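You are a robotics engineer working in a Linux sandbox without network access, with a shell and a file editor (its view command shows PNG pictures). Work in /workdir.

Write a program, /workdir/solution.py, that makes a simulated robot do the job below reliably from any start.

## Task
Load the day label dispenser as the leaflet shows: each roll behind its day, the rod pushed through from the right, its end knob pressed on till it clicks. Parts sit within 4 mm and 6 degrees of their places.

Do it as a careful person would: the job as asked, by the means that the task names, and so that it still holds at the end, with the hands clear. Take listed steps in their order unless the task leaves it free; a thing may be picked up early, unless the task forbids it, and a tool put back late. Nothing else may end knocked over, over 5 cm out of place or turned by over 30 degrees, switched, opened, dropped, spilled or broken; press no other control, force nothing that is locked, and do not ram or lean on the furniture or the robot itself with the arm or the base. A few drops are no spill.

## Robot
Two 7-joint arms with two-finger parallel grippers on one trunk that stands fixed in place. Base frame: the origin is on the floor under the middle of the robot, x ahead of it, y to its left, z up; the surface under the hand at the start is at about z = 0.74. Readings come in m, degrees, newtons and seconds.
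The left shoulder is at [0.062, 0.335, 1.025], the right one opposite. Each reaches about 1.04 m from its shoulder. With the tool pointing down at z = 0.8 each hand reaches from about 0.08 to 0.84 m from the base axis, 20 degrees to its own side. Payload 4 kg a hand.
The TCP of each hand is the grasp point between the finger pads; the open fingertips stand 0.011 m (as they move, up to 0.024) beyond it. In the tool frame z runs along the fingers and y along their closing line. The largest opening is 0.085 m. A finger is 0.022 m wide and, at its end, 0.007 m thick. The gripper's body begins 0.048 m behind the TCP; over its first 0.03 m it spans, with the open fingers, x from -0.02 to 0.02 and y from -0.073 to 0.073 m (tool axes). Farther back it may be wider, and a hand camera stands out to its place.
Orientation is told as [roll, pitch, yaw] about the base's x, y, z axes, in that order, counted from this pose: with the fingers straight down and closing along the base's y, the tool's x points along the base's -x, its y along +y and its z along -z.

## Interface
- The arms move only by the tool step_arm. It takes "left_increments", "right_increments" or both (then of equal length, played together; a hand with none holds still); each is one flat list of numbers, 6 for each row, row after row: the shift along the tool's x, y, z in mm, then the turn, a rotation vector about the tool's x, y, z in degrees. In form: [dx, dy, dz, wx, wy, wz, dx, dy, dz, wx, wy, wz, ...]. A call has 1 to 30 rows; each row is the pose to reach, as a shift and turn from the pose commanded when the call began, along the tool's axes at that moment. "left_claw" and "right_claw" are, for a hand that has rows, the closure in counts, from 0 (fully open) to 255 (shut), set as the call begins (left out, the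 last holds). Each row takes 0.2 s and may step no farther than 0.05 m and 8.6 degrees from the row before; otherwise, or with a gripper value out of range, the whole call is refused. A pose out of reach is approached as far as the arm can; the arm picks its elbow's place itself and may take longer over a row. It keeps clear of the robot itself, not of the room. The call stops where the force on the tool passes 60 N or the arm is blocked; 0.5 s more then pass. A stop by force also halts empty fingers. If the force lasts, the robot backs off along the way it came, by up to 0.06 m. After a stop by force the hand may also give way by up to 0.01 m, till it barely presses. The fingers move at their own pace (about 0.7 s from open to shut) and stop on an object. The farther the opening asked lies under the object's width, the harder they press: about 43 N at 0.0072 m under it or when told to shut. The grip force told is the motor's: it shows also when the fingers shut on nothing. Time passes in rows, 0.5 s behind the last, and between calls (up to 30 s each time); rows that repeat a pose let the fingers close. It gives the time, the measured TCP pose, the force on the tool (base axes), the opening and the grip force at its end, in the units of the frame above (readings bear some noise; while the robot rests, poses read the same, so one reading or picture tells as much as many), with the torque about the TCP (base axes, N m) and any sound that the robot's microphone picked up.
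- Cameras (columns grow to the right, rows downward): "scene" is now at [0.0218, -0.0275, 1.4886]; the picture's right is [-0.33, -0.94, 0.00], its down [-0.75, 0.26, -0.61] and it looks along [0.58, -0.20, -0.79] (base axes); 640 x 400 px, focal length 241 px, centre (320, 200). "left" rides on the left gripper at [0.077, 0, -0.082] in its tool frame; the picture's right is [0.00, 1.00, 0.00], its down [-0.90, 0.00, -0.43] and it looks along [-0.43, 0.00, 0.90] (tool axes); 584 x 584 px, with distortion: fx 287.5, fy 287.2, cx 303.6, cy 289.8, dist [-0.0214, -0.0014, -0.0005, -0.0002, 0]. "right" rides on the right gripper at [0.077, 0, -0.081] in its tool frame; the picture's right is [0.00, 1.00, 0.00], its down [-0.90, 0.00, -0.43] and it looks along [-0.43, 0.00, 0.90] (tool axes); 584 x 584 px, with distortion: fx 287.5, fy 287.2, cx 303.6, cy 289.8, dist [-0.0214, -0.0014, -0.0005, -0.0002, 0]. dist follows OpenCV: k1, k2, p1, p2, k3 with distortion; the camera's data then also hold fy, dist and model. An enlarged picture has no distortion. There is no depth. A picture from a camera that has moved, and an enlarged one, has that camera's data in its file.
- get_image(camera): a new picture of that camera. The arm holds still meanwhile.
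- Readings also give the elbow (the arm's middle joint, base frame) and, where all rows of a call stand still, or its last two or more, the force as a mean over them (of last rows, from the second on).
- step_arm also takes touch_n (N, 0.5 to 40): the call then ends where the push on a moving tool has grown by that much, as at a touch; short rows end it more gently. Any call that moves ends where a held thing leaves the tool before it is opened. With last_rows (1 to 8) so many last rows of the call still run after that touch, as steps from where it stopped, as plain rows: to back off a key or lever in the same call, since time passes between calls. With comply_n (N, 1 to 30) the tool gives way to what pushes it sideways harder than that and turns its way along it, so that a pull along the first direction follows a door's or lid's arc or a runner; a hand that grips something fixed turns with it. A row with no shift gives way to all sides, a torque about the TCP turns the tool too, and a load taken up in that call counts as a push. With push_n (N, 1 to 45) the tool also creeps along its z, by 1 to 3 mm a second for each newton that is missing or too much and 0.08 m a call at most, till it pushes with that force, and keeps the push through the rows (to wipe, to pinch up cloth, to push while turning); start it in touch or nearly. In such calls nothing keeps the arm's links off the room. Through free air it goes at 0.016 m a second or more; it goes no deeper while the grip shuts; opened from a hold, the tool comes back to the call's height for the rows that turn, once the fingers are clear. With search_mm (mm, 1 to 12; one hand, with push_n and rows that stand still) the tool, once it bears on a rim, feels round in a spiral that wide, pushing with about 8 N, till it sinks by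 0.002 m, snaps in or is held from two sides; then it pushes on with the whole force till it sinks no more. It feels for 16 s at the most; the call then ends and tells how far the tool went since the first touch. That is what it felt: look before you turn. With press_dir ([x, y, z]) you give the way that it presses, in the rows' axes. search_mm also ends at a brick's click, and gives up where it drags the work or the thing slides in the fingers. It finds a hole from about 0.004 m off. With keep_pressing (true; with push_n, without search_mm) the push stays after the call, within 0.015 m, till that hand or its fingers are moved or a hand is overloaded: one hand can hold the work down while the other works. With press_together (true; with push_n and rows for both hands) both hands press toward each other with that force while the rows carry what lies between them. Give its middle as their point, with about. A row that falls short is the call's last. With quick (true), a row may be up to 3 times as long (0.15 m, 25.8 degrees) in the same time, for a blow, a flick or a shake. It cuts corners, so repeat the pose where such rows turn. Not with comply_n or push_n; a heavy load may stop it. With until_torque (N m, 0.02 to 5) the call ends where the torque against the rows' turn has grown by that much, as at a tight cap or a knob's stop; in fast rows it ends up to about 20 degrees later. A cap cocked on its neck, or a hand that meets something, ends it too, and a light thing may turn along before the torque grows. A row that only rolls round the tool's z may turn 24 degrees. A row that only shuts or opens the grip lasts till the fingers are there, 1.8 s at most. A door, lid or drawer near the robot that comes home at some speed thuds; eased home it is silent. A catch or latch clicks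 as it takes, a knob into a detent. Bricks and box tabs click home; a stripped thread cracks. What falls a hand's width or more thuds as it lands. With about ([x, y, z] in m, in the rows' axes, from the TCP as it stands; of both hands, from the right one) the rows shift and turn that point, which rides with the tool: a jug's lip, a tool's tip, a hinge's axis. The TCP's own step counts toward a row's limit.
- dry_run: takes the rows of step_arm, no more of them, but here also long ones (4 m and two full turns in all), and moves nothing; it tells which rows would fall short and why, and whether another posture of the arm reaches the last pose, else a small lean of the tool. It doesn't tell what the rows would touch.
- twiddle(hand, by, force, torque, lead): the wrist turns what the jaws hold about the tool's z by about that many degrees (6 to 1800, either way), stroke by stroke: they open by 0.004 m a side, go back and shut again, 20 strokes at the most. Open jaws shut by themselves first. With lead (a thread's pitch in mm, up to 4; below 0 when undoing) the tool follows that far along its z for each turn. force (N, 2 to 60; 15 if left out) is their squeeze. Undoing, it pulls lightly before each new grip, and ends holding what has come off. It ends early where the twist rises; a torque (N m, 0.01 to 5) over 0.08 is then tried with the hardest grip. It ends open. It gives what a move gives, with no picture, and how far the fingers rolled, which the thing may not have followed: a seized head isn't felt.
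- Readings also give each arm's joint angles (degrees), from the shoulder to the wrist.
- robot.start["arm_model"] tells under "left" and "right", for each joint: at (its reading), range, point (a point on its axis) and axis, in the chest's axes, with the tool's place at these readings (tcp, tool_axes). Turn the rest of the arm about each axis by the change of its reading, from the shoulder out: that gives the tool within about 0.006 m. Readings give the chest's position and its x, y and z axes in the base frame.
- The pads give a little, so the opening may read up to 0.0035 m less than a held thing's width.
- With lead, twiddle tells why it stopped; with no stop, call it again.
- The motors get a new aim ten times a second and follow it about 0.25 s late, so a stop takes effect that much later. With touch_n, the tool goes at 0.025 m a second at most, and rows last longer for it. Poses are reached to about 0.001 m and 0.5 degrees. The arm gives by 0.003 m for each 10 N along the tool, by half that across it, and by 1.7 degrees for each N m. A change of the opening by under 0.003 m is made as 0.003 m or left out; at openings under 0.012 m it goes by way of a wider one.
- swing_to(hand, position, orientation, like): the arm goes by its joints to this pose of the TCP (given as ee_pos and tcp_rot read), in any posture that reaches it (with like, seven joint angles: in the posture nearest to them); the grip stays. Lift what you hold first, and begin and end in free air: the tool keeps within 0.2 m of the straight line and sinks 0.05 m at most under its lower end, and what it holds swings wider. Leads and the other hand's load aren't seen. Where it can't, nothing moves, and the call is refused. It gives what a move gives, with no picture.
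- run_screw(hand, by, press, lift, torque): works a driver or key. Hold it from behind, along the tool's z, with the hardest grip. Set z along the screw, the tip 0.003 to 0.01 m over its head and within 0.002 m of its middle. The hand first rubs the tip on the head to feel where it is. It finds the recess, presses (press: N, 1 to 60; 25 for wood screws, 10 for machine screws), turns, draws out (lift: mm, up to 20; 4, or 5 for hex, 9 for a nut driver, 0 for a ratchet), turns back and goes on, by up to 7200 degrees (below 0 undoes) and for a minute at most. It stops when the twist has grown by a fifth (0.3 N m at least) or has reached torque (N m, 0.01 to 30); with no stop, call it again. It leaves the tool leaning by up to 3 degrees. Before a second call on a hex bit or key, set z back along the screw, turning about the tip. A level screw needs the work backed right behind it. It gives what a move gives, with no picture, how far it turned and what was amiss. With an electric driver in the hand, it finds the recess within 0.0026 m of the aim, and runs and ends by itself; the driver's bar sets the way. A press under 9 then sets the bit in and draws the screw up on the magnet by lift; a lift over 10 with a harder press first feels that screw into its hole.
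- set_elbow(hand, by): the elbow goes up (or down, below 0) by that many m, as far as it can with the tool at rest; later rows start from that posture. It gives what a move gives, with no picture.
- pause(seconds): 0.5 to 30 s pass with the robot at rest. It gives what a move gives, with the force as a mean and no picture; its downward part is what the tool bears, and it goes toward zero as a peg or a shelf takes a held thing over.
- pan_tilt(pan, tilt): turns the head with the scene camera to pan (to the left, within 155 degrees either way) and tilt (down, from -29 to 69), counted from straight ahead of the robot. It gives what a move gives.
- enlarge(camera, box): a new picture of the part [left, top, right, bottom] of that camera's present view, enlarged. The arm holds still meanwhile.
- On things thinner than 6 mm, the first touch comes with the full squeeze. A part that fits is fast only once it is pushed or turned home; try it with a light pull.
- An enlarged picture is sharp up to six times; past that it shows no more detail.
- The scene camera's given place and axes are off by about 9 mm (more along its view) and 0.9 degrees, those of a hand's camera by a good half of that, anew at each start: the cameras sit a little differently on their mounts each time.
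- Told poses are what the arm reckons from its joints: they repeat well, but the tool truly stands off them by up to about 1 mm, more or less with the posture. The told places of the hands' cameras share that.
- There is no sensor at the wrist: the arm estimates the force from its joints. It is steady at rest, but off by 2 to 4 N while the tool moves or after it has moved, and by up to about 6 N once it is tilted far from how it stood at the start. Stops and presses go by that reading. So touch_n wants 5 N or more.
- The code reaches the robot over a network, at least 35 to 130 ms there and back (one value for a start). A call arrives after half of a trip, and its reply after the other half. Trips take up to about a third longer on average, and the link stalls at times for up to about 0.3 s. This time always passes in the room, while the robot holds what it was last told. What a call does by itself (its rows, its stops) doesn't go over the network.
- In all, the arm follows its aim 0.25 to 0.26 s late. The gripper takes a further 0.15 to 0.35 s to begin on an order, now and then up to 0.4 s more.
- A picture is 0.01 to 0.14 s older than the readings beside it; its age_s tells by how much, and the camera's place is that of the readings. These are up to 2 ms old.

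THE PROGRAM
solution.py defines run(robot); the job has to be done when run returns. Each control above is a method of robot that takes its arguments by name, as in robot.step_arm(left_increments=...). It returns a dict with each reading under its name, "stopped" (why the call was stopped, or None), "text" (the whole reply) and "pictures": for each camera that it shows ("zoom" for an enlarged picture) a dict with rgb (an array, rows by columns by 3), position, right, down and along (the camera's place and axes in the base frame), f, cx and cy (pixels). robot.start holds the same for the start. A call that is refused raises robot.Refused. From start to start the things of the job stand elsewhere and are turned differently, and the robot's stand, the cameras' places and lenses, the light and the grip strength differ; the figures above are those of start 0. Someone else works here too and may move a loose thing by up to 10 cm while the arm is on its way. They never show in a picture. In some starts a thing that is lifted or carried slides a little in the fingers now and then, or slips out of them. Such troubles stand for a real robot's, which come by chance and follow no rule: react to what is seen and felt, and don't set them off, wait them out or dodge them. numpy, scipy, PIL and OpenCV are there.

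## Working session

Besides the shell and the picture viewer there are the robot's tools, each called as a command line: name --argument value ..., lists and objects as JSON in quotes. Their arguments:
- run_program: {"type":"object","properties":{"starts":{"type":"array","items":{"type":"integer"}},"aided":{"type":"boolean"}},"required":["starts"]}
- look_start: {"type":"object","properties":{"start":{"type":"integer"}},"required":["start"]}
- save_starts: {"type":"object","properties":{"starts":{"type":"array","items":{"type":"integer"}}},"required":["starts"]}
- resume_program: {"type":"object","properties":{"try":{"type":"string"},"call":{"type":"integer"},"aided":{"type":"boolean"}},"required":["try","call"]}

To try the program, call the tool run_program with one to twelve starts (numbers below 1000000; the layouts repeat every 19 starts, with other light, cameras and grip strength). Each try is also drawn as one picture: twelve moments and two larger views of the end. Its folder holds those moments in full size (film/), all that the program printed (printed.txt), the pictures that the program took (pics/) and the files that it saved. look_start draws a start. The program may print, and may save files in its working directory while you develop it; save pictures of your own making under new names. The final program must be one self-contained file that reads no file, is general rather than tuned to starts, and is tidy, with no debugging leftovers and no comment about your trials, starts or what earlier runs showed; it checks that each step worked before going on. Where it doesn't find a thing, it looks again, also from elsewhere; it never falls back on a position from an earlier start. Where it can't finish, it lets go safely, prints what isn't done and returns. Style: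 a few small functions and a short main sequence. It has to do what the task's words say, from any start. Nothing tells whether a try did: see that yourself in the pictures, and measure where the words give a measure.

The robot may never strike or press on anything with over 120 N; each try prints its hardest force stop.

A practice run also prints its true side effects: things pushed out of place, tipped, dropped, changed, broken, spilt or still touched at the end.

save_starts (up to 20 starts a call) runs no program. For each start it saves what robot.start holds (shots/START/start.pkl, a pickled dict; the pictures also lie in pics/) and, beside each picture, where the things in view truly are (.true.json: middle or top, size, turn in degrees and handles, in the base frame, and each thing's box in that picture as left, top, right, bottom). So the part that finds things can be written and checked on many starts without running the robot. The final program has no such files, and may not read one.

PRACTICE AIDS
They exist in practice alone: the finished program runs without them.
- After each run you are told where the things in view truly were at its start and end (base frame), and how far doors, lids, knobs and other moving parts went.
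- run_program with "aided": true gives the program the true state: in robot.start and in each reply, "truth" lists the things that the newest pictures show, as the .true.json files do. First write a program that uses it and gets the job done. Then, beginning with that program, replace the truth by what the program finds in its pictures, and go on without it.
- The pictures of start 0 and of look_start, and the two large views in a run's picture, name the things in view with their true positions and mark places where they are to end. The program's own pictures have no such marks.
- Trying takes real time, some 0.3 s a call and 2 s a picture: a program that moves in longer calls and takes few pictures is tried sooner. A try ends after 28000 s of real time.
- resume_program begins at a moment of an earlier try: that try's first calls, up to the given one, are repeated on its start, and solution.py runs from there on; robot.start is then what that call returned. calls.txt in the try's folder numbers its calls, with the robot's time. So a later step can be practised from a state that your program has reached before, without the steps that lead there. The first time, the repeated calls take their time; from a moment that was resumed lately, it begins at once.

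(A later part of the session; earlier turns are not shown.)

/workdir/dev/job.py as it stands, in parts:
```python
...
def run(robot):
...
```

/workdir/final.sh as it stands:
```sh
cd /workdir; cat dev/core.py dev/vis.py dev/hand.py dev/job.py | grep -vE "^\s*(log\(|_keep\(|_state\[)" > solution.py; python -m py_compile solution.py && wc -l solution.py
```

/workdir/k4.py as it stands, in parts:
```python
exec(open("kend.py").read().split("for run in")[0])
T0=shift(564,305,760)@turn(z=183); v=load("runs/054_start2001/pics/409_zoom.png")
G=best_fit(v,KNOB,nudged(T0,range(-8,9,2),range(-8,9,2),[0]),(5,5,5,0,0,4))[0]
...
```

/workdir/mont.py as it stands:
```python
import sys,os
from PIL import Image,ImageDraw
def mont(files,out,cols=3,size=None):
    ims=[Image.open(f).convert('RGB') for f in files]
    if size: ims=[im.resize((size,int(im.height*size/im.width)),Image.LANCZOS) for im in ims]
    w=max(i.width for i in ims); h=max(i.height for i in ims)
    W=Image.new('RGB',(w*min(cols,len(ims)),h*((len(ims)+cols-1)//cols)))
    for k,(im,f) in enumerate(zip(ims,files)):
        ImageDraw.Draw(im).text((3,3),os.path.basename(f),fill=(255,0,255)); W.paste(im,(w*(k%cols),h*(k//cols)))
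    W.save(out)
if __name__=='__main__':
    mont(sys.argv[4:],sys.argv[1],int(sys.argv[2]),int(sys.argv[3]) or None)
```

```bash
cd /workdir; grep -iE "knob" runs/056_start2001/log.txt | cut -c1-150 | head -14; wc -l solution.py
```

```text
69 spot knob 0.91 [563.9 304.3 759.4 -0.00 -0.00 -176.2]
360 choose knob False [left 24 13.6] [563.9 304.3 759.4 -0.00 -0.00 -176.2]
365 hover knob left 24 13.6 0 [564.2 302.3 760.5 -0.00 -0.00 -177.3] [-0.18 2.0 1.01 0.00 0.00 -1.07]
368 spot knob 1.00 [563.5 304.3 757.6 -2.1 31.5 2.5]
372 study knob 0.99 [564.3 304.5 760.1 0.40 26.1 2.7]
372 choose knob True [left 24 12.6] [564.3 304.5 760.1 0.40 26.1 2.7]
375 reach knob [0.32 0.27 0.32 0.01 0.01 0.12]
381 held knob 1.00 23.6 [-0.91 1.15 -0.22 -1.02 0.00 0.24]
406 check knob 1.00 [-0.00 1.8 0.00 -0.89 0.00 -0.20]
1694 solution.py
```

```bash
cd /workdir; sh final.sh; python chk.py | tail -6; awk 'length>120' solution.py; grep -nE "log\(|_keep|_state|open\(|pickle|truth" solution.py; diff final_31of31.py solution.py; md5sum solution.py
```

```text
1571 solution.py
undefined set()
unused {'run', 'SIDE_WALL'}
longest [(25, 'pick'), (20, 'fit'), (19, 'pass_over'), (18, 'solve_mount'), (18, 'push_through'), (18, 'play'), (18, 'cap'), (16, 'seek')] 164
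unused methods {'__init__', '__iter__'}
unknown attrs set()
dups set()
332:    off = ((hue - colour[0] + 180) % 360 - 180) / 14, np.log((val + 0.01) / colour[1]) / 0.55
502:    level = np.log(view.sample(uv).mean(1) + 10)
516a517,522
> def hollow(view, T):
>     """Whether a dark hole shows where a knob at T has its cap."""
>     red = view.colours(apply(T, lathe((13, 2), (13, 4), (13, 6))))[:, 0]
>     return view.facing(T) > 0.3 and np.percentile(red, 10) < 0.7 * np.percentile(red, 70)
> 
> 
1026c1032,1034
<             yield measure(close, part, [best_fit(close, part.bodies, guesses, LEVEL)[0]], LEVEL)
---
>             T, _ = best_fit(close, part.bodies, guesses, LEVEL)
>             ends = [T, T @ turn(z=180)] if part.bodies is KNOB else [T]
>             yield best(measure(close, part, [end], LEVEL) for end in ends)
1176c1184
<     """Measures a part closely from the poise."""
---
>     """Measures a part closely from the poise; a knob that lies the other way round doesn't count."""
1180c1188,1190
<     return measure(hand.look(part.corners(T)), part, guesses, slack)
---
>     view = hand.look(part.corners(T))
>     T, support = measure(view, part, guesses, slack)
>     return T, 0 if part.bodies is KNOB and hollow(view, T) else support
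bbd33d79a0bcd9e4ba569a436f7fe5be  solution.py
```

run_program --starts '[3002,3003,3004,3005,3006,3007,3008,3009,3010]' --aided false

```text
start 3002: the program ran to its end; ended at 726 s after 423 calls; force stops 0; side effects: none; picture: runs/057_start3002/film.png
truly, at the start (base frame, m): label dispenser middle [0.562, -0.042, 0.768], turned -94.0 degrees; roll divider middle [0.457, -0.3, 0.786], turned -86.0 degrees; roll divider middle [0.46, -0.342, 0.786], turned -86.0 degrees; roll divider middle [0.463, -0.384, 0.786], turned -86.0 degrees; roll divider middle [0.466, -0.426, 0.786], turned -86.0 degrees; roll divider middle [0.469, -0.468, 0.786], turned -86.0 degrees; roll divider middle [0.472, -0.51, 0.786], turned -86.0 degrees; monday label roll middle [0.412, 0.025, 0.773], turned -88.0 degrees; tuesday label roll middle [0.393, -0.142, 0.773], turned -88.0 degrees; wednesday label roll middle [0.432, 0.192, 0.773], turned -88.0 degrees; thursday label roll middle [0.399, -0.086, 0.773], turned -88.0 degrees; friday label roll middle [0.425, 0.136, 0.773], turned -88.0 degrees; saturday label roll middle [0.406, -0.031, 0.773], turned -88.0 degrees; sunday label roll middle [0.419, 0.08, 0.773], turned -88.0 degrees; dispenser rod middle [0.719, -0.187, 0.767], turned -172.0 degrees; end knob middle [0.676, 0.178, 0.76], turned -26.0 degrees
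truly, at the end (base frame, m): label dispenser middle [0.563, -0.035, 0.768], turned -94.0 degrees; roll divider middle [0.578, 0.041, 0.788], turned -94.0 degrees; roll divider middle [0.575, 0.01, 0.788], turned -94.0 degrees; roll divider middle [0.573, -0.02, 0.788], turned -94.0 degrees; roll divider middle [0.567, -0.113, 0.788], turned -94.0 degrees; monday label roll middle [0.576, 0.057, 0.776], turned -4.0 degrees; tuesday label roll middle [0.578, 0.027, 0.776], turned 176.0 degrees; wednesday label roll middle [0.575, -0.005, 0.776], turned 176.0 degrees; thursday label roll middle [0.573, -0.036, 0.776], turned 176.0 degrees; friday label roll middle [0.57, -0.067, 0.775], turned 174.0 degrees; saturday label roll middle [0.568, -0.098, 0.776], turned 177.0 degrees; sunday label roll middle [0.566, -0.128, 0.776], turned 175.0 degrees; dispenser rod middle [0.572, -0.042, 0.777], turned 176.0 degrees; end knob middle [0.581, 0.092, 0.777], turned -4.0 degrees; divider stand middle [0.464, -0.405, 0.751], turned -86.0 degrees

start 3003: the program ran to its end; ended at 644 s after 394 calls; force stops 0; side effects: none; picture: runs/057_start3003/film.png
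truly, at the start (base frame, m): label dispenser middle [0.65, 0.094, 0.768], turned -101.0 degrees; roll divider middle [0.6, -0.152, 0.786], turned -98.0 degrees; roll divider middle [0.594, -0.194, 0.786], turned -98.0 degrees; roll divider middle [0.588, -0.235, 0.786], turned -98.0 degrees; roll divider middle [0.582, -0.277, 0.786], turned -98.0 degrees; roll divider middle [0.577, -0.318, 0.786], turned -98.0 degrees; roll divider middle [0.571, -0.36, 0.786], turned -98.0 degrees; monday label roll middle [0.513, 0.107, 0.773], turned -88.0 degrees; tuesday label roll middle [0.511, -0.061, 0.773], turned -88.0 degrees; wednesday label roll middle [0.515, 0.275, 0.773], turned -89.0 degrees; thursday label roll middle [0.512, -0.005, 0.773], turned -89.0 degrees; friday label roll middle [0.515, 0.219, 0.773], turned -88.0 degrees; saturday label roll middle [0.513, 0.051, 0.773], turned -88.0 degrees; sunday label roll middle [0.514, 0.163, 0.773], turned -89.0 degrees; dispenser rod middle [0.724, -0.182, 0.767], turned -157.0 degrees; end knob middle [0.728, 0.311, 0.76], turned -26.0 degrees
truly, at the end (base frame, m): label dispenser middle [0.65, 0.101, 0.768], turned -101.0 degrees; roll divider middle [0.674, 0.175, 0.788], turned -101.0 degrees; roll divider middle [0.668, 0.145, 0.788], turned -101.0 degrees; roll divider middle [0.662, 0.114, 0.788], turned -101.0 degrees; roll divider middle [0.645, 0.023, 0.788], turned -101.0 degrees; roll divider middle [0.656, 0.084, 0.788], turned -101.0 degrees; roll divider middle [0.65, 0.053, 0.788], turned -101.0 degrees; monday label roll middle [0.676, 0.189, 0.776], turned -11.0 degrees; tuesday label roll middle [0.67, 0.159, 0.776], turned -11.0 degrees; wednesday label roll middle [0.665, 0.129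, 0.776], turned -10.0 degrees; thursday label roll middle [0.66, 0.098, 0.776], turned 169.0 degrees; friday label roll middle [0.654, 0.068, 0.776], turned 169.0 degrees; saturday label roll middle [0.648, 0.037, 0.776], turned -12.0 degrees; sunday label roll middle [0.642, 0.007, 0.776], turned 170.0 degrees; dispenser rod middle [0.658, 0.093, 0.777], turned -11.0 degrees; end knob middle [0.683, 0.225, 0.777], turned -11.0 degrees

start 3004: the program ran to its end; ended at 683 s after 410 calls; force stops 0; side effects: none; picture: runs/057_start3004/film.png
truly, at the start (base frame, m): label dispenser middle [0.608, 0.096, 0.768], turned -93.0 degrees; roll divider middle [0.534, -0.094, 0.786], turned -97.0 degrees; roll divider middle [0.528, -0.136, 0.786], turned -97.0 degrees; roll divider middle [0.523, -0.177, 0.786], turned -97.0 degrees; roll divider middle [0.517, -0.219, 0.786], turned -97.0 degrees; roll divider middle [0.512, -0.261, 0.786], turned -97.0 degrees; roll divider middle [0.506, -0.302, 0.786], turned -97.0 degrees; monday label roll middle [0.463, 0.159, 0.773], turned -87.0 degrees; tuesday label roll middle [0.459, -0.009, 0.773], turned -89.0 degrees; wednesday label roll middle [0.468, 0.327, 0.773], turned -89.0 degrees; thursday label roll middle [0.46, 0.047, 0.773], turned -89.0 degrees; friday label roll middle [0.466, 0.271, 0.773], turned -87.0 degrees; saturday label roll middle [0.462, 0.103, 0.773], turned -87.0 degrees; sunday label roll middle [0.465, 0.215, 0.773], turned -89.0 degrees; dispenser rod middle [0.729, -0.228, 0.767], turned 178.0 degrees; end knob middle [0.754, 0.254, 0.76], turned -6.0 degrees
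truly, at the end (base frame, m): label dispenser middle [0.608, 0.101, 0.768], turned -93.0 degrees; roll divider middle [0.622, 0.178, 0.788], turned -93.0 degrees; roll divider middle [0.619, 0.147, 0.788], turned -93.0 degrees; roll divider middle [0.618, 0.116, 0.788], turned -93.0 degrees; roll divider middle [0.617, 0.085, 0.788], turned -93.0 degrees; roll divider middle [0.614, 0.023, 0.788], turned -93.0 degrees; roll divider middle [0.615, 0.054, 0.788], turned -93.0 degrees; monday label roll middle [0.62, 0.193, 0.776], turned -3.0 degrees; tuesday label roll middle [0.619, 0.162, 0.776], turned -3.0 degrees; wednesday label roll middle [0.619, 0.132, 0.776], turned -2.0 degrees; thursday label roll middle [0.617, 0.099, 0.776], turned 177.0 degrees; friday label roll middle [0.614, 0.069, 0.776], turned -2.0 degrees; saturday label roll middle [0.613, 0.038, 0.776], turned -2.0 degrees; sunday label roll middle [0.611, 0.008, 0.776], turned -3.0 degrees; dispenser rod middle [0.617, 0.094, 0.777], turned -3.0 degrees; end knob middle [0.625, 0.228, 0.777], turned -3.0 degrees

start 3005: the program ran to its end; ended at 694 s after 416 calls; force stops 0; side effects: none; picture: runs/057_start3005/film.png
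truly, at the start (base frame, m): label dispenser middle [0.61, 0.026, 0.768], turned -93.0 degrees; roll divider middle [0.515, -0.191, 0.786], turned -96.0 degrees; roll divider middle [0.511, -0.233, 0.786], turned -96.0 degrees; roll divider middle [0.506, -0.274, 0.786], turned -96.0 degrees; roll divider middle [0.502, -0.316, 0.786], turned -96.0 degrees; roll divider middle [0.498, -0.358, 0.786], turned -96.0 degrees; roll divider middle [0.494, -0.4, 0.786], turned -96.0 degrees; monday label roll middle [0.419, 0.07, 0.773], turned -86.0 degrees; tuesday label roll middle [0.444, -0.096, 0.773], turned -86.0 degrees; wednesday label roll middle [0.394, 0.236, 0.773], turned -86.0 degrees; thursday label roll middle [0.436, -0.041, 0.773], turned -86.0 degrees; friday label roll middle [0.402, 0.18, 0.773], turned -86.0 degrees; saturday label roll middle [0.427, 0.014, 0.773], turned -86.0 degrees; sunday label roll middle [0.411, 0.125, 0.773], turned -86.0 degrees; dispenser rod middle [0.638, -0.277, 0.767], turned -171.0 degrees; end knob middle [0.537, 0.19, 0.76], turned -10.0 degrees
truly, at the end (base frame, m): label dispenser middle [0.61, 0.033, 0.768], turned -99.0 degrees; roll divider middle [0.632, 0.108, 0.788], turned -100.0 degrees; roll divider middle [0.627, 0.078, 0.788], turned -99.0 degrees; roll divider middle [0.623, 0.047, 0.788], turned -99.0 degrees; roll divider middle [0.618, 0.016, 0.788], turned -99.0 degrees; roll divider middle [0.612, -0.014, 0.788], turned -99.0 degrees; roll divider middle [0.607, -0.045, 0.788], turned -100.0 degrees; monday label roll middle [0.634, 0.122, 0.776], turned -10.0 degrees; tuesday label roll middle [0.63, 0.091, 0.775], turned 168.0 degrees; wednesday label roll middle [0.623, 0.062,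 0.776], turned -9.0 degrees; thursday label roll middle [0.621, 0.033, 0.776], turned -10.0 degrees; friday label roll middle [0.615, 0.001, 0.776], turned 171.0 degrees; saturday label roll middle [0.611, -0.03, 0.776], turned 170.0 degrees; sunday label roll middle [0.606, -0.06, 0.776], turned 171.0 degrees; dispenser rod middle [0.619, 0.026, 0.777], turned 171.0 degrees; end knob middle [0.64, 0.158, 0.777], turned -9.0 degrees

start 3006: the program ran to its end; ended at 672 s after 402 calls; force stops 0; side effects: none; picture: runs/057_start3006/film.png
truly, at the start (base frame, m): label dispenser middle [0.649, -0.075, 0.768], turned -95.0 degrees; roll divider middle [0.602, -0.265, 0.786], turned -71.0 degrees; roll divider middle [0.616, -0.305, 0.786], turned -71.0 degrees; roll divider middle [0.63, -0.344, 0.786], turned -71.0 degrees; roll divider middle [0.643, -0.384, 0.786], turned -71.0 degrees; roll divider middle [0.657, -0.424, 0.786], turned -71.0 degrees; roll divider middle [0.671, -0.463, 0.786], turned -71.0 degrees; monday label roll middle [0.49, 0.023, 0.773], turned -88.0 degrees; tuesday label roll middle [0.491, -0.145, 0.773], turned -88.0 degrees; wednesday label roll middle [0.489, 0.191, 0.773], turned -89.0 degrees; thursday label roll middle [0.49, -0.089, 0.773], turned -89.0 degrees; friday label roll middle [0.489, 0.135, 0.773], turned -88.0 degrees; saturday label roll middle [0.49, -0.033, 0.773], turned -88.0 degrees; sunday label roll middle [0.49, 0.079, 0.773], turned -89.0 degrees; dispenser rod middle [0.784, -0.349, 0.767], turned -170.0 degrees; end knob middle [0.617, 0.224, 0.76], turned -27.0 degrees
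truly, at the end (base frame, m): label dispenser middle [0.648, -0.069, 0.768], turned -94.0 degrees; roll divider middle [0.652, -0.147, 0.788], turned -94.0 degrees; roll divider middle [0.662, 0.008, 0.788], turned -94.0 degrees; roll divider middle [0.66, -0.023, 0.788], turned -94.0 degrees; roll divider middle [0.655, -0.116, 0.788], turned -95.0 degrees; monday label roll middle [0.662, 0.024, 0.776], turned -5.0 degrees; tuesday label roll middle [0.661, -0.008, 0.776], turned -5.0 degrees; wednesday label roll middle [0.659, -0.039, 0.776], turned -4.0 degrees; thursday label roll middle [0.658, -0.07, 0.776], turned 176.0 degrees; friday label roll middle [0.657, -0.101, 0.776], turned 175.0 degrees; saturday label roll middle [0.655, -0.131, 0.776], turned 176.0 degrees; sunday label roll middle [0.652, -0.163, 0.776], turned 176.0 degrees; dispenser rod middle [0.656, -0.076, 0.777], turned -4.0 degrees; end knob middle [0.666, 0.058, 0.777], turned 176.0 degrees; divider stand middle [0.636, -0.364, 0.751], turned -71.0 degrees; knob rest middle [0.616, 0.224, 0.745], turned -117.0 degrees

start 3007: the program ran to its end; ended at 1564 s after 888 calls; force stops 0; side effects: none; picture: runs/057_start3007/film.png
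truly, at the start (base frame, m): label dispenser middle [0.589, 0.196, 0.768], turned -87.0 degrees; roll divider middle [0.511, -0.097, 0.786], turned -99.0 degrees; roll divider middle [0.504, -0.138, 0.786], turned -99.0 degrees; roll divider middle [0.497, -0.18, 0.786], turned -99.0 degrees; roll divider middle [0.491, -0.221, 0.786], turned -99.0 degrees; roll divider middle [0.484, -0.263, 0.786], turned -99.0 degrees; roll divider middle [0.478, -0.304, 0.786], turned -99.0 degrees; monday label roll middle [0.417, 0.234, 0.773], turned 0.0 degrees; tuesday label roll middle [0.436, 0.067, 0.773], turned 0.0 degrees; wednesday label roll middle [0.397, 0.401, 0.773], turned 0.0 degrees; thursday label roll middle [0.43, 0.123, 0.773], turned 0.0 degrees; friday label roll middle [0.404, 0.345, 0.773], turned 0.0 degrees; saturday label roll middle [0.423, 0.178, 0.773], turned 0.0 degrees; sunday label roll middle [0.41, 0.289, 0.773], turned 0.0 degrees; dispenser rod middle [0.637, -0.154, 0.767], turned 162.0 degrees; end knob middle [0.563, 0.364, 0.76], turned -35.0 degrees
truly, at the end (base frame, m): label dispenser middle [0.588, 0.198, 0.768], turned -93.0 degrees; roll divider middle [0.598, 0.213, 0.788], turned -93.0 degrees; roll divider middle [0.6, 0.243, 0.788], turned 87.0 degrees; roll divider middle [0.602, 0.274, 0.788], turned -93.0 degrees; roll divider middle [0.596, 0.181, 0.788], turned -93.0 degrees; roll divider middle [0.595, 0.151, 0.788], turned -93.0 degrees; roll divider middle [0.593, 0.119, 0.788], turned -93.0 degrees; monday label roll middle [0.603, 0.29, 0.776], turned 176.0 degrees; tuesday label roll middle [0.6, 0.259, 0.776], turned 177.0 degrees; wednesday label roll middle [0.597, 0.227, 0.776], turned -3.0 degrees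; thursday label roll middle [0.598, 0.197, 0.776], turned 175.0 degrees; friday label roll middle [0.594, 0.165, 0.776], turned -3.0 degrees; saturday label roll middle [0.594, 0.134, 0.776], turned 176.0 degrees; sunday label roll middle [0.592, 0.103, 0.776], turned 177.0 degrees; dispenser rod middle [0.597, 0.191, 0.777], turned 177.0 degrees; end knob middle [0.605, 0.325, 0.777], turned -3.0 degrees

start 3008: the program ran to its end; ended at 655 s after 419 calls; force stops 0; side effects: none; picture: runs/057_start3008/film.png
truly, at the start (base frame, m): label dispenser middle [0.544, 0.115, 0.768], turned -98.0 degrees; roll divider middle [0.421, -0.147, 0.786], turned -62.0 degrees; roll divider middle [0.441, -0.184, 0.786], turned -62.0 degrees; roll divider middle [0.461, -0.221, 0.786], turned -62.0 degrees; roll divider middle [0.481, -0.258, 0.786], turned -62.0 degrees; roll divider middle [0.501, -0.295, 0.786], turned -62.0 degrees; roll divider middle [0.521, -0.332, 0.786], turned -62.0 degrees; monday label roll middle [0.405, 0.253, 0.773], turned 0.0 degrees; tuesday label roll middle [0.389, 0.086, 0.773], turned 0.0 degrees; wednesday label roll middle [0.42, 0.421, 0.773], turned 0.0 degrees; thursday label roll middle [0.394, 0.142, 0.773], turned 0.0 degrees; friday label roll middle [0.415, 0.365, 0.773], turned 0.0 degrees; saturday label roll middle [0.4, 0.198, 0.773], turned 0.0 degrees; sunday label roll middle [0.41, 0.309, 0.773], turned 0.0 degrees; dispenser rod middle [0.694, -0.117, 0.767], turned -171.0 degrees; end knob middle [0.564, 0.305, 0.76], turned 3.0 degrees
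truly, at the end (base frame, m): label dispenser middle [0.544, 0.115, 0.768], turned -97.0 degrees; roll divider middle [0.564, 0.19, 0.788], turned -98.0 degrees; roll divider middle [0.56, 0.16, 0.788], turned -98.0 degrees; roll divider middle [0.555, 0.129, 0.788], turned -97.0 degrees; roll divider middle [0.551, 0.099, 0.788], turned -97.0 degrees; roll divider middle [0.548, 0.068, 0.788], turned -97.0 degrees; roll divider middle [0.543, 0.037, 0.788], turned -98.0 degrees; monday label roll middle [0.566, 0.206, 0.776], turned 173.0 degrees; tuesday label roll middle [0.561, 0.175, 0.776], turned -8.0 degrees; wednesday label roll middle [0.558, 0.145, 0.776], turned 173.0 degrees; thursday label roll middle [0.553, 0.113, 0.776], turned 172.0 degrees; friday label roll middle [0.549, 0.083, 0.776], turned -8.0 degrees; saturday label roll middle [0.544, 0.052, 0.776], turned 172.0 degrees; sunday label roll middle [0.542, 0.021, 0.776], turned 173.0 degrees; dispenser rod middle [0.552, 0.108, 0.777], turned 172.0 degrees; end knob middle [0.57, 0.24, 0.777], turned -7.0 degrees

start 3009: the program ran to its end; ended at 626 s after 397 calls; force stops 0; side effects: none; picture: runs/057_start3009/film.png
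truly, at the start (base frame, m): label dispenser middle [0.615, 0.196, 0.768], turned -111.0 degrees; roll divider middle [0.577, -0.075, 0.786], turned -79.0 degrees; roll divider middle [0.585, -0.116, 0.786], turned -79.0 degrees; roll divider middle [0.593, -0.157, 0.786], turned -79.0 degrees; roll divider middle [0.601, -0.198, 0.786], turned -79.0 degrees; roll divider middle [0.609, -0.24, 0.786], turned -79.0 degrees; roll divider middle [0.618, -0.281, 0.786], turned -79.0 degrees; monday label roll middle [0.446, 0.292, 0.773], turned -88.0 degrees; tuesday label roll middle [0.444, 0.124, 0.773], turned -88.0 degrees; wednesday label roll middle [0.448, 0.46, 0.773], turned -89.0 degrees; thursday label roll middle [0.444, 0.18, 0.773], turned -89.0 degrees; friday label roll middle [0.447, 0.404, 0.773], turned -88.0 degrees; saturday label roll middle [0.445, 0.236, 0.773], turned -88.0 degrees; sunday label roll middle [0.446, 0.348, 0.773], turned -89.0 degrees; dispenser rod middle [0.769, -0.062, 0.767], turned 176.0 degrees; end knob middle [0.638, 0.447, 0.76], turned -36.0 degrees
truly, at the end (base frame, m): label dispenser middle [0.614, 0.196, 0.768], turned -110.0 degrees; roll divider middle [0.65, 0.266, 0.788], turned -110.0 degrees; roll divider middle [0.639, 0.237, 0.788], turned -110.0 degrees; roll divider middle [0.629, 0.208, 0.788], turned -111.0 degrees; roll divider middle [0.618, 0.179, 0.788], turned -110.0 degrees; roll divider middle [0.606, 0.15, 0.788], turned -110.0 degrees; roll divider middle [0.596, 0.121, 0.788], turned -110.0 degrees; monday label roll middle [0.655, 0.28, 0.776], turned 159.0 degrees; tuesday label roll middle [0.645, 0.252, 0.776], turned 160.0 degrees; wednesday label roll middle [0.634, 0.222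, 0.776], turned 158.0 degrees; thursday label roll middle [0.625, 0.193, 0.776], turned 160.0 degrees; friday label roll middle [0.614, 0.163, 0.776], turned 159.0 degrees; saturday label roll middle [0.601, 0.135, 0.776], turned -21.0 degrees; sunday label roll middle [0.592, 0.105, 0.776], turned 160.0 degrees; dispenser rod middle [0.621, 0.187, 0.777], turned 159.0 degrees; end knob middle [0.668, 0.313, 0.777], turned -21.0 degrees

start 3010: the program ran to its end; ended at 692 s after 418 calls; force stops 0; side effects: none; picture: runs/057_start3010/film.png
truly, at the start (base frame, m): label dispenser middle [0.714, -0.016, 0.768], turned -82.0 degrees; roll divider middle [0.544, -0.28, 0.786], turned -60.0 degrees; roll divider middle [0.565, -0.316, 0.786], turned -60.0 degrees; roll divider middle [0.586, -0.353, 0.786], turned -60.0 degrees; roll divider middle [0.608, -0.389, 0.786], turned -60.0 degrees; roll divider middle [0.629, -0.425, 0.786], turned -60.0 degrees; roll divider middle [0.65, -0.461, 0.786], turned -60.0 degrees; monday label roll middle [0.534, 0.096, 0.773], turned -86.0 degrees; tuesday label roll middle [0.523, -0.072, 0.773], turned -86.0 degrees; wednesday label roll middle [0.544, 0.263, 0.773], turned -88.0 degrees; thursday label roll middle [0.526, -0.016, 0.773], turned -88.0 degrees; friday label roll middle [0.541, 0.208, 0.773], turned -86.0 degrees; saturday label roll middle [0.53, 0.04, 0.773], turned -86.0 degrees; sunday label roll middle [0.537, 0.152, 0.773], turned -90.0 degrees; dispenser rod middle [0.751, -0.361, 0.767], turned 173.0 degrees; end knob middle [0.799, 0.205, 0.76], turned 17.0 degrees
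truly, at the end (base frame, m): label dispenser middle [0.71, -0.01, 0.768], turned -91.0 degrees; roll divider middle [0.719, -0.088, 0.788], turned -91.0 degrees; roll divider middle [0.721, 0.067, 0.788], turned -91.0 degrees; roll divider middle [0.72, 0.036, 0.788], turned -91.0 degrees; roll divider middle [0.72, 0.005, 0.788], turned -91.0 degrees; roll divider middle [0.718, -0.057, 0.788], turned -91.0 degrees; monday label roll middle [0.721, 0.082, 0.776], turned -2.0 degrees; tuesday label roll middle [0.719, 0.05, 0.776], turned -1.0 degrees; wednesday label roll middle [0.722, 0.019, 0.776], turned -1.0 degrees; thursday label roll middle [0.722, -0.011, 0.776], turned -1.0 degrees; friday label roll middle [0.719, -0.041, 0.776], turned 179.0 degrees; saturday label roll middle [0.72, -0.072, 0.776], turned 179.0 degrees; sunday label roll middle [0.719, -0.103, 0.776], turned 179.0 degrees; dispenser rod middle [0.72, -0.017, 0.777], turned -1.0 degrees; end knob middle [0.722, 0.117, 0.777], turned -1.0 degrees; divider stand middle [0.597, -0.371, 0.751], turned -59.0 degrees
```

```bash
cd /workdir; md5sum solution.py; for d in runs/057_*; do echo "$d printed=$(wc -c < $d/printed.txt) enlarge=$(grep -c enlarge $d/calls.txt) whole-pictures at: $(grep get_image $d/calls.txt | awk '{printf "%d ", $2}')"; done; python mont.py /tmp/a.png 4 340 $(for s in 3002 3006 3010; do ls runs/057_start$s/pics/*.png | tail -2 | head -1; done) $(ls runs/057_start3006/pics/*.png | tail -1); python mont.py /tmp/b.png 4 340 $(ls runs/057_start3007/pics/*.png | grep -v zoom | tail -n +7 | awk 'NR%2==1' | head -12)
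```

```text
bbd33d79a0bcd9e4ba569a436f7fe5be  solution.py
runs/057_start3002 printed=0 enlarge=112 whole-pictures at: 1 2 111 115 124 141 146 154 163 169 175 
runs/057_start3003 printed=0 enlarge=105 whole-pictures at: 1 2 113 117 132 150 
runs/057_start3004 printed=0 enlarge=108 whole-pictures at: 1 2 130 133 146 163 
runs/057_start3005 printed=0 enlarge=108 whole-pictures at: 1 2 109 112 122 141 
runs/057_start3006 printed=0 enlarge=106 whole-pictures at: 1 2 123 127 146 164 
runs/057_start3007 printed=0 enlarge=254 whole-pictures at: 1 2 128 132 146 163 216 246 262 294 323 340 353 364 396 410 423 436 467 511 832 873 1147 1231 
runs/057_start3008 printed=0 enlarge=110 whole-pictures at: 1 2 101 104 113 132 276 
runs/057_start3009 printed=0 enlarge=104 whole-pictures at: 1 2 113 116 131 149 
runs/057_start3010 printed=0 enlarge=112 whole-pictures at: 1 2 101 109 130 149 
```

View /tmp/a.png

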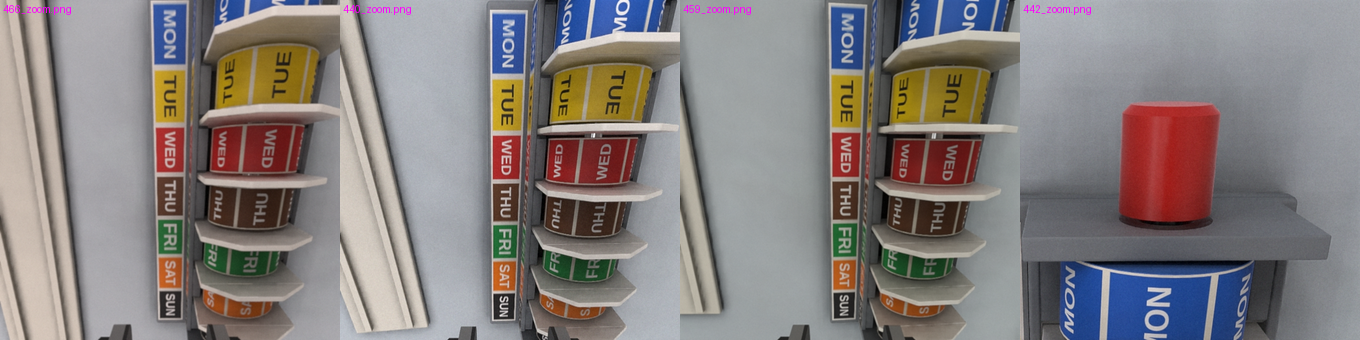

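View /tmp/b.png

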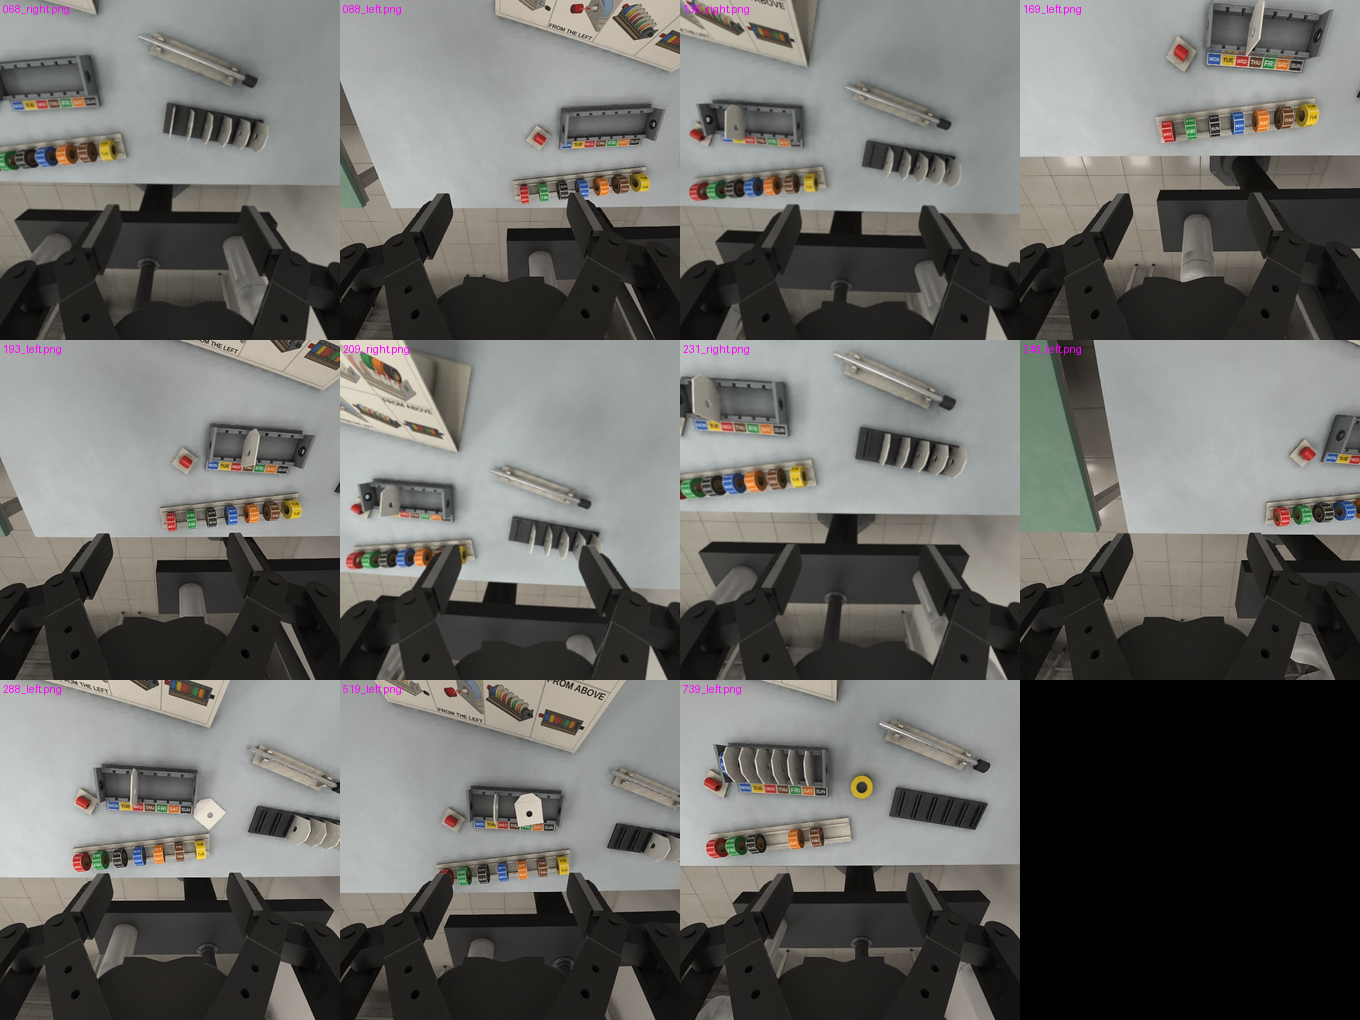

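```bash
cd /workdir; ls runs/057_start3002/pics/*.png | xargs -n1 basename | sed 's/_zoom.png//' | sed -n 24,58p | tr '\n' ' '; echo; python - <<'E'
import glob,subprocess
p=sorted(glob.glob("runs/057_start3002/pics/*.png")); w=[i for i,q in enumerate(p) if "zoom" not in q]
sel=[p[w[-6]],p[w[-6]+1],p[w[-1]],p[w[-1]+1]]
p=sorted(glob.glob("runs/057_start3008/pics/*.png")); k=[i for i,q in enumerate(p) if "zoom" not in q][-1]
sel+=[p[k-3],p[k-2],p[k],p[k+1]]
subprocess.run(["python","mont.py","/tmp/a.png","4","330"]+sel)
E
```

```text
063_right.png 064 066_right.png 067 071_left.png 072 073 074 076 077 078 079 082_left.png 083 084 087_left.png 088 091_right.png 092 093 097_left.png 098 099 102_left.png 103 104 107_left.png 108 111 114 120 121 131 134 136 
```

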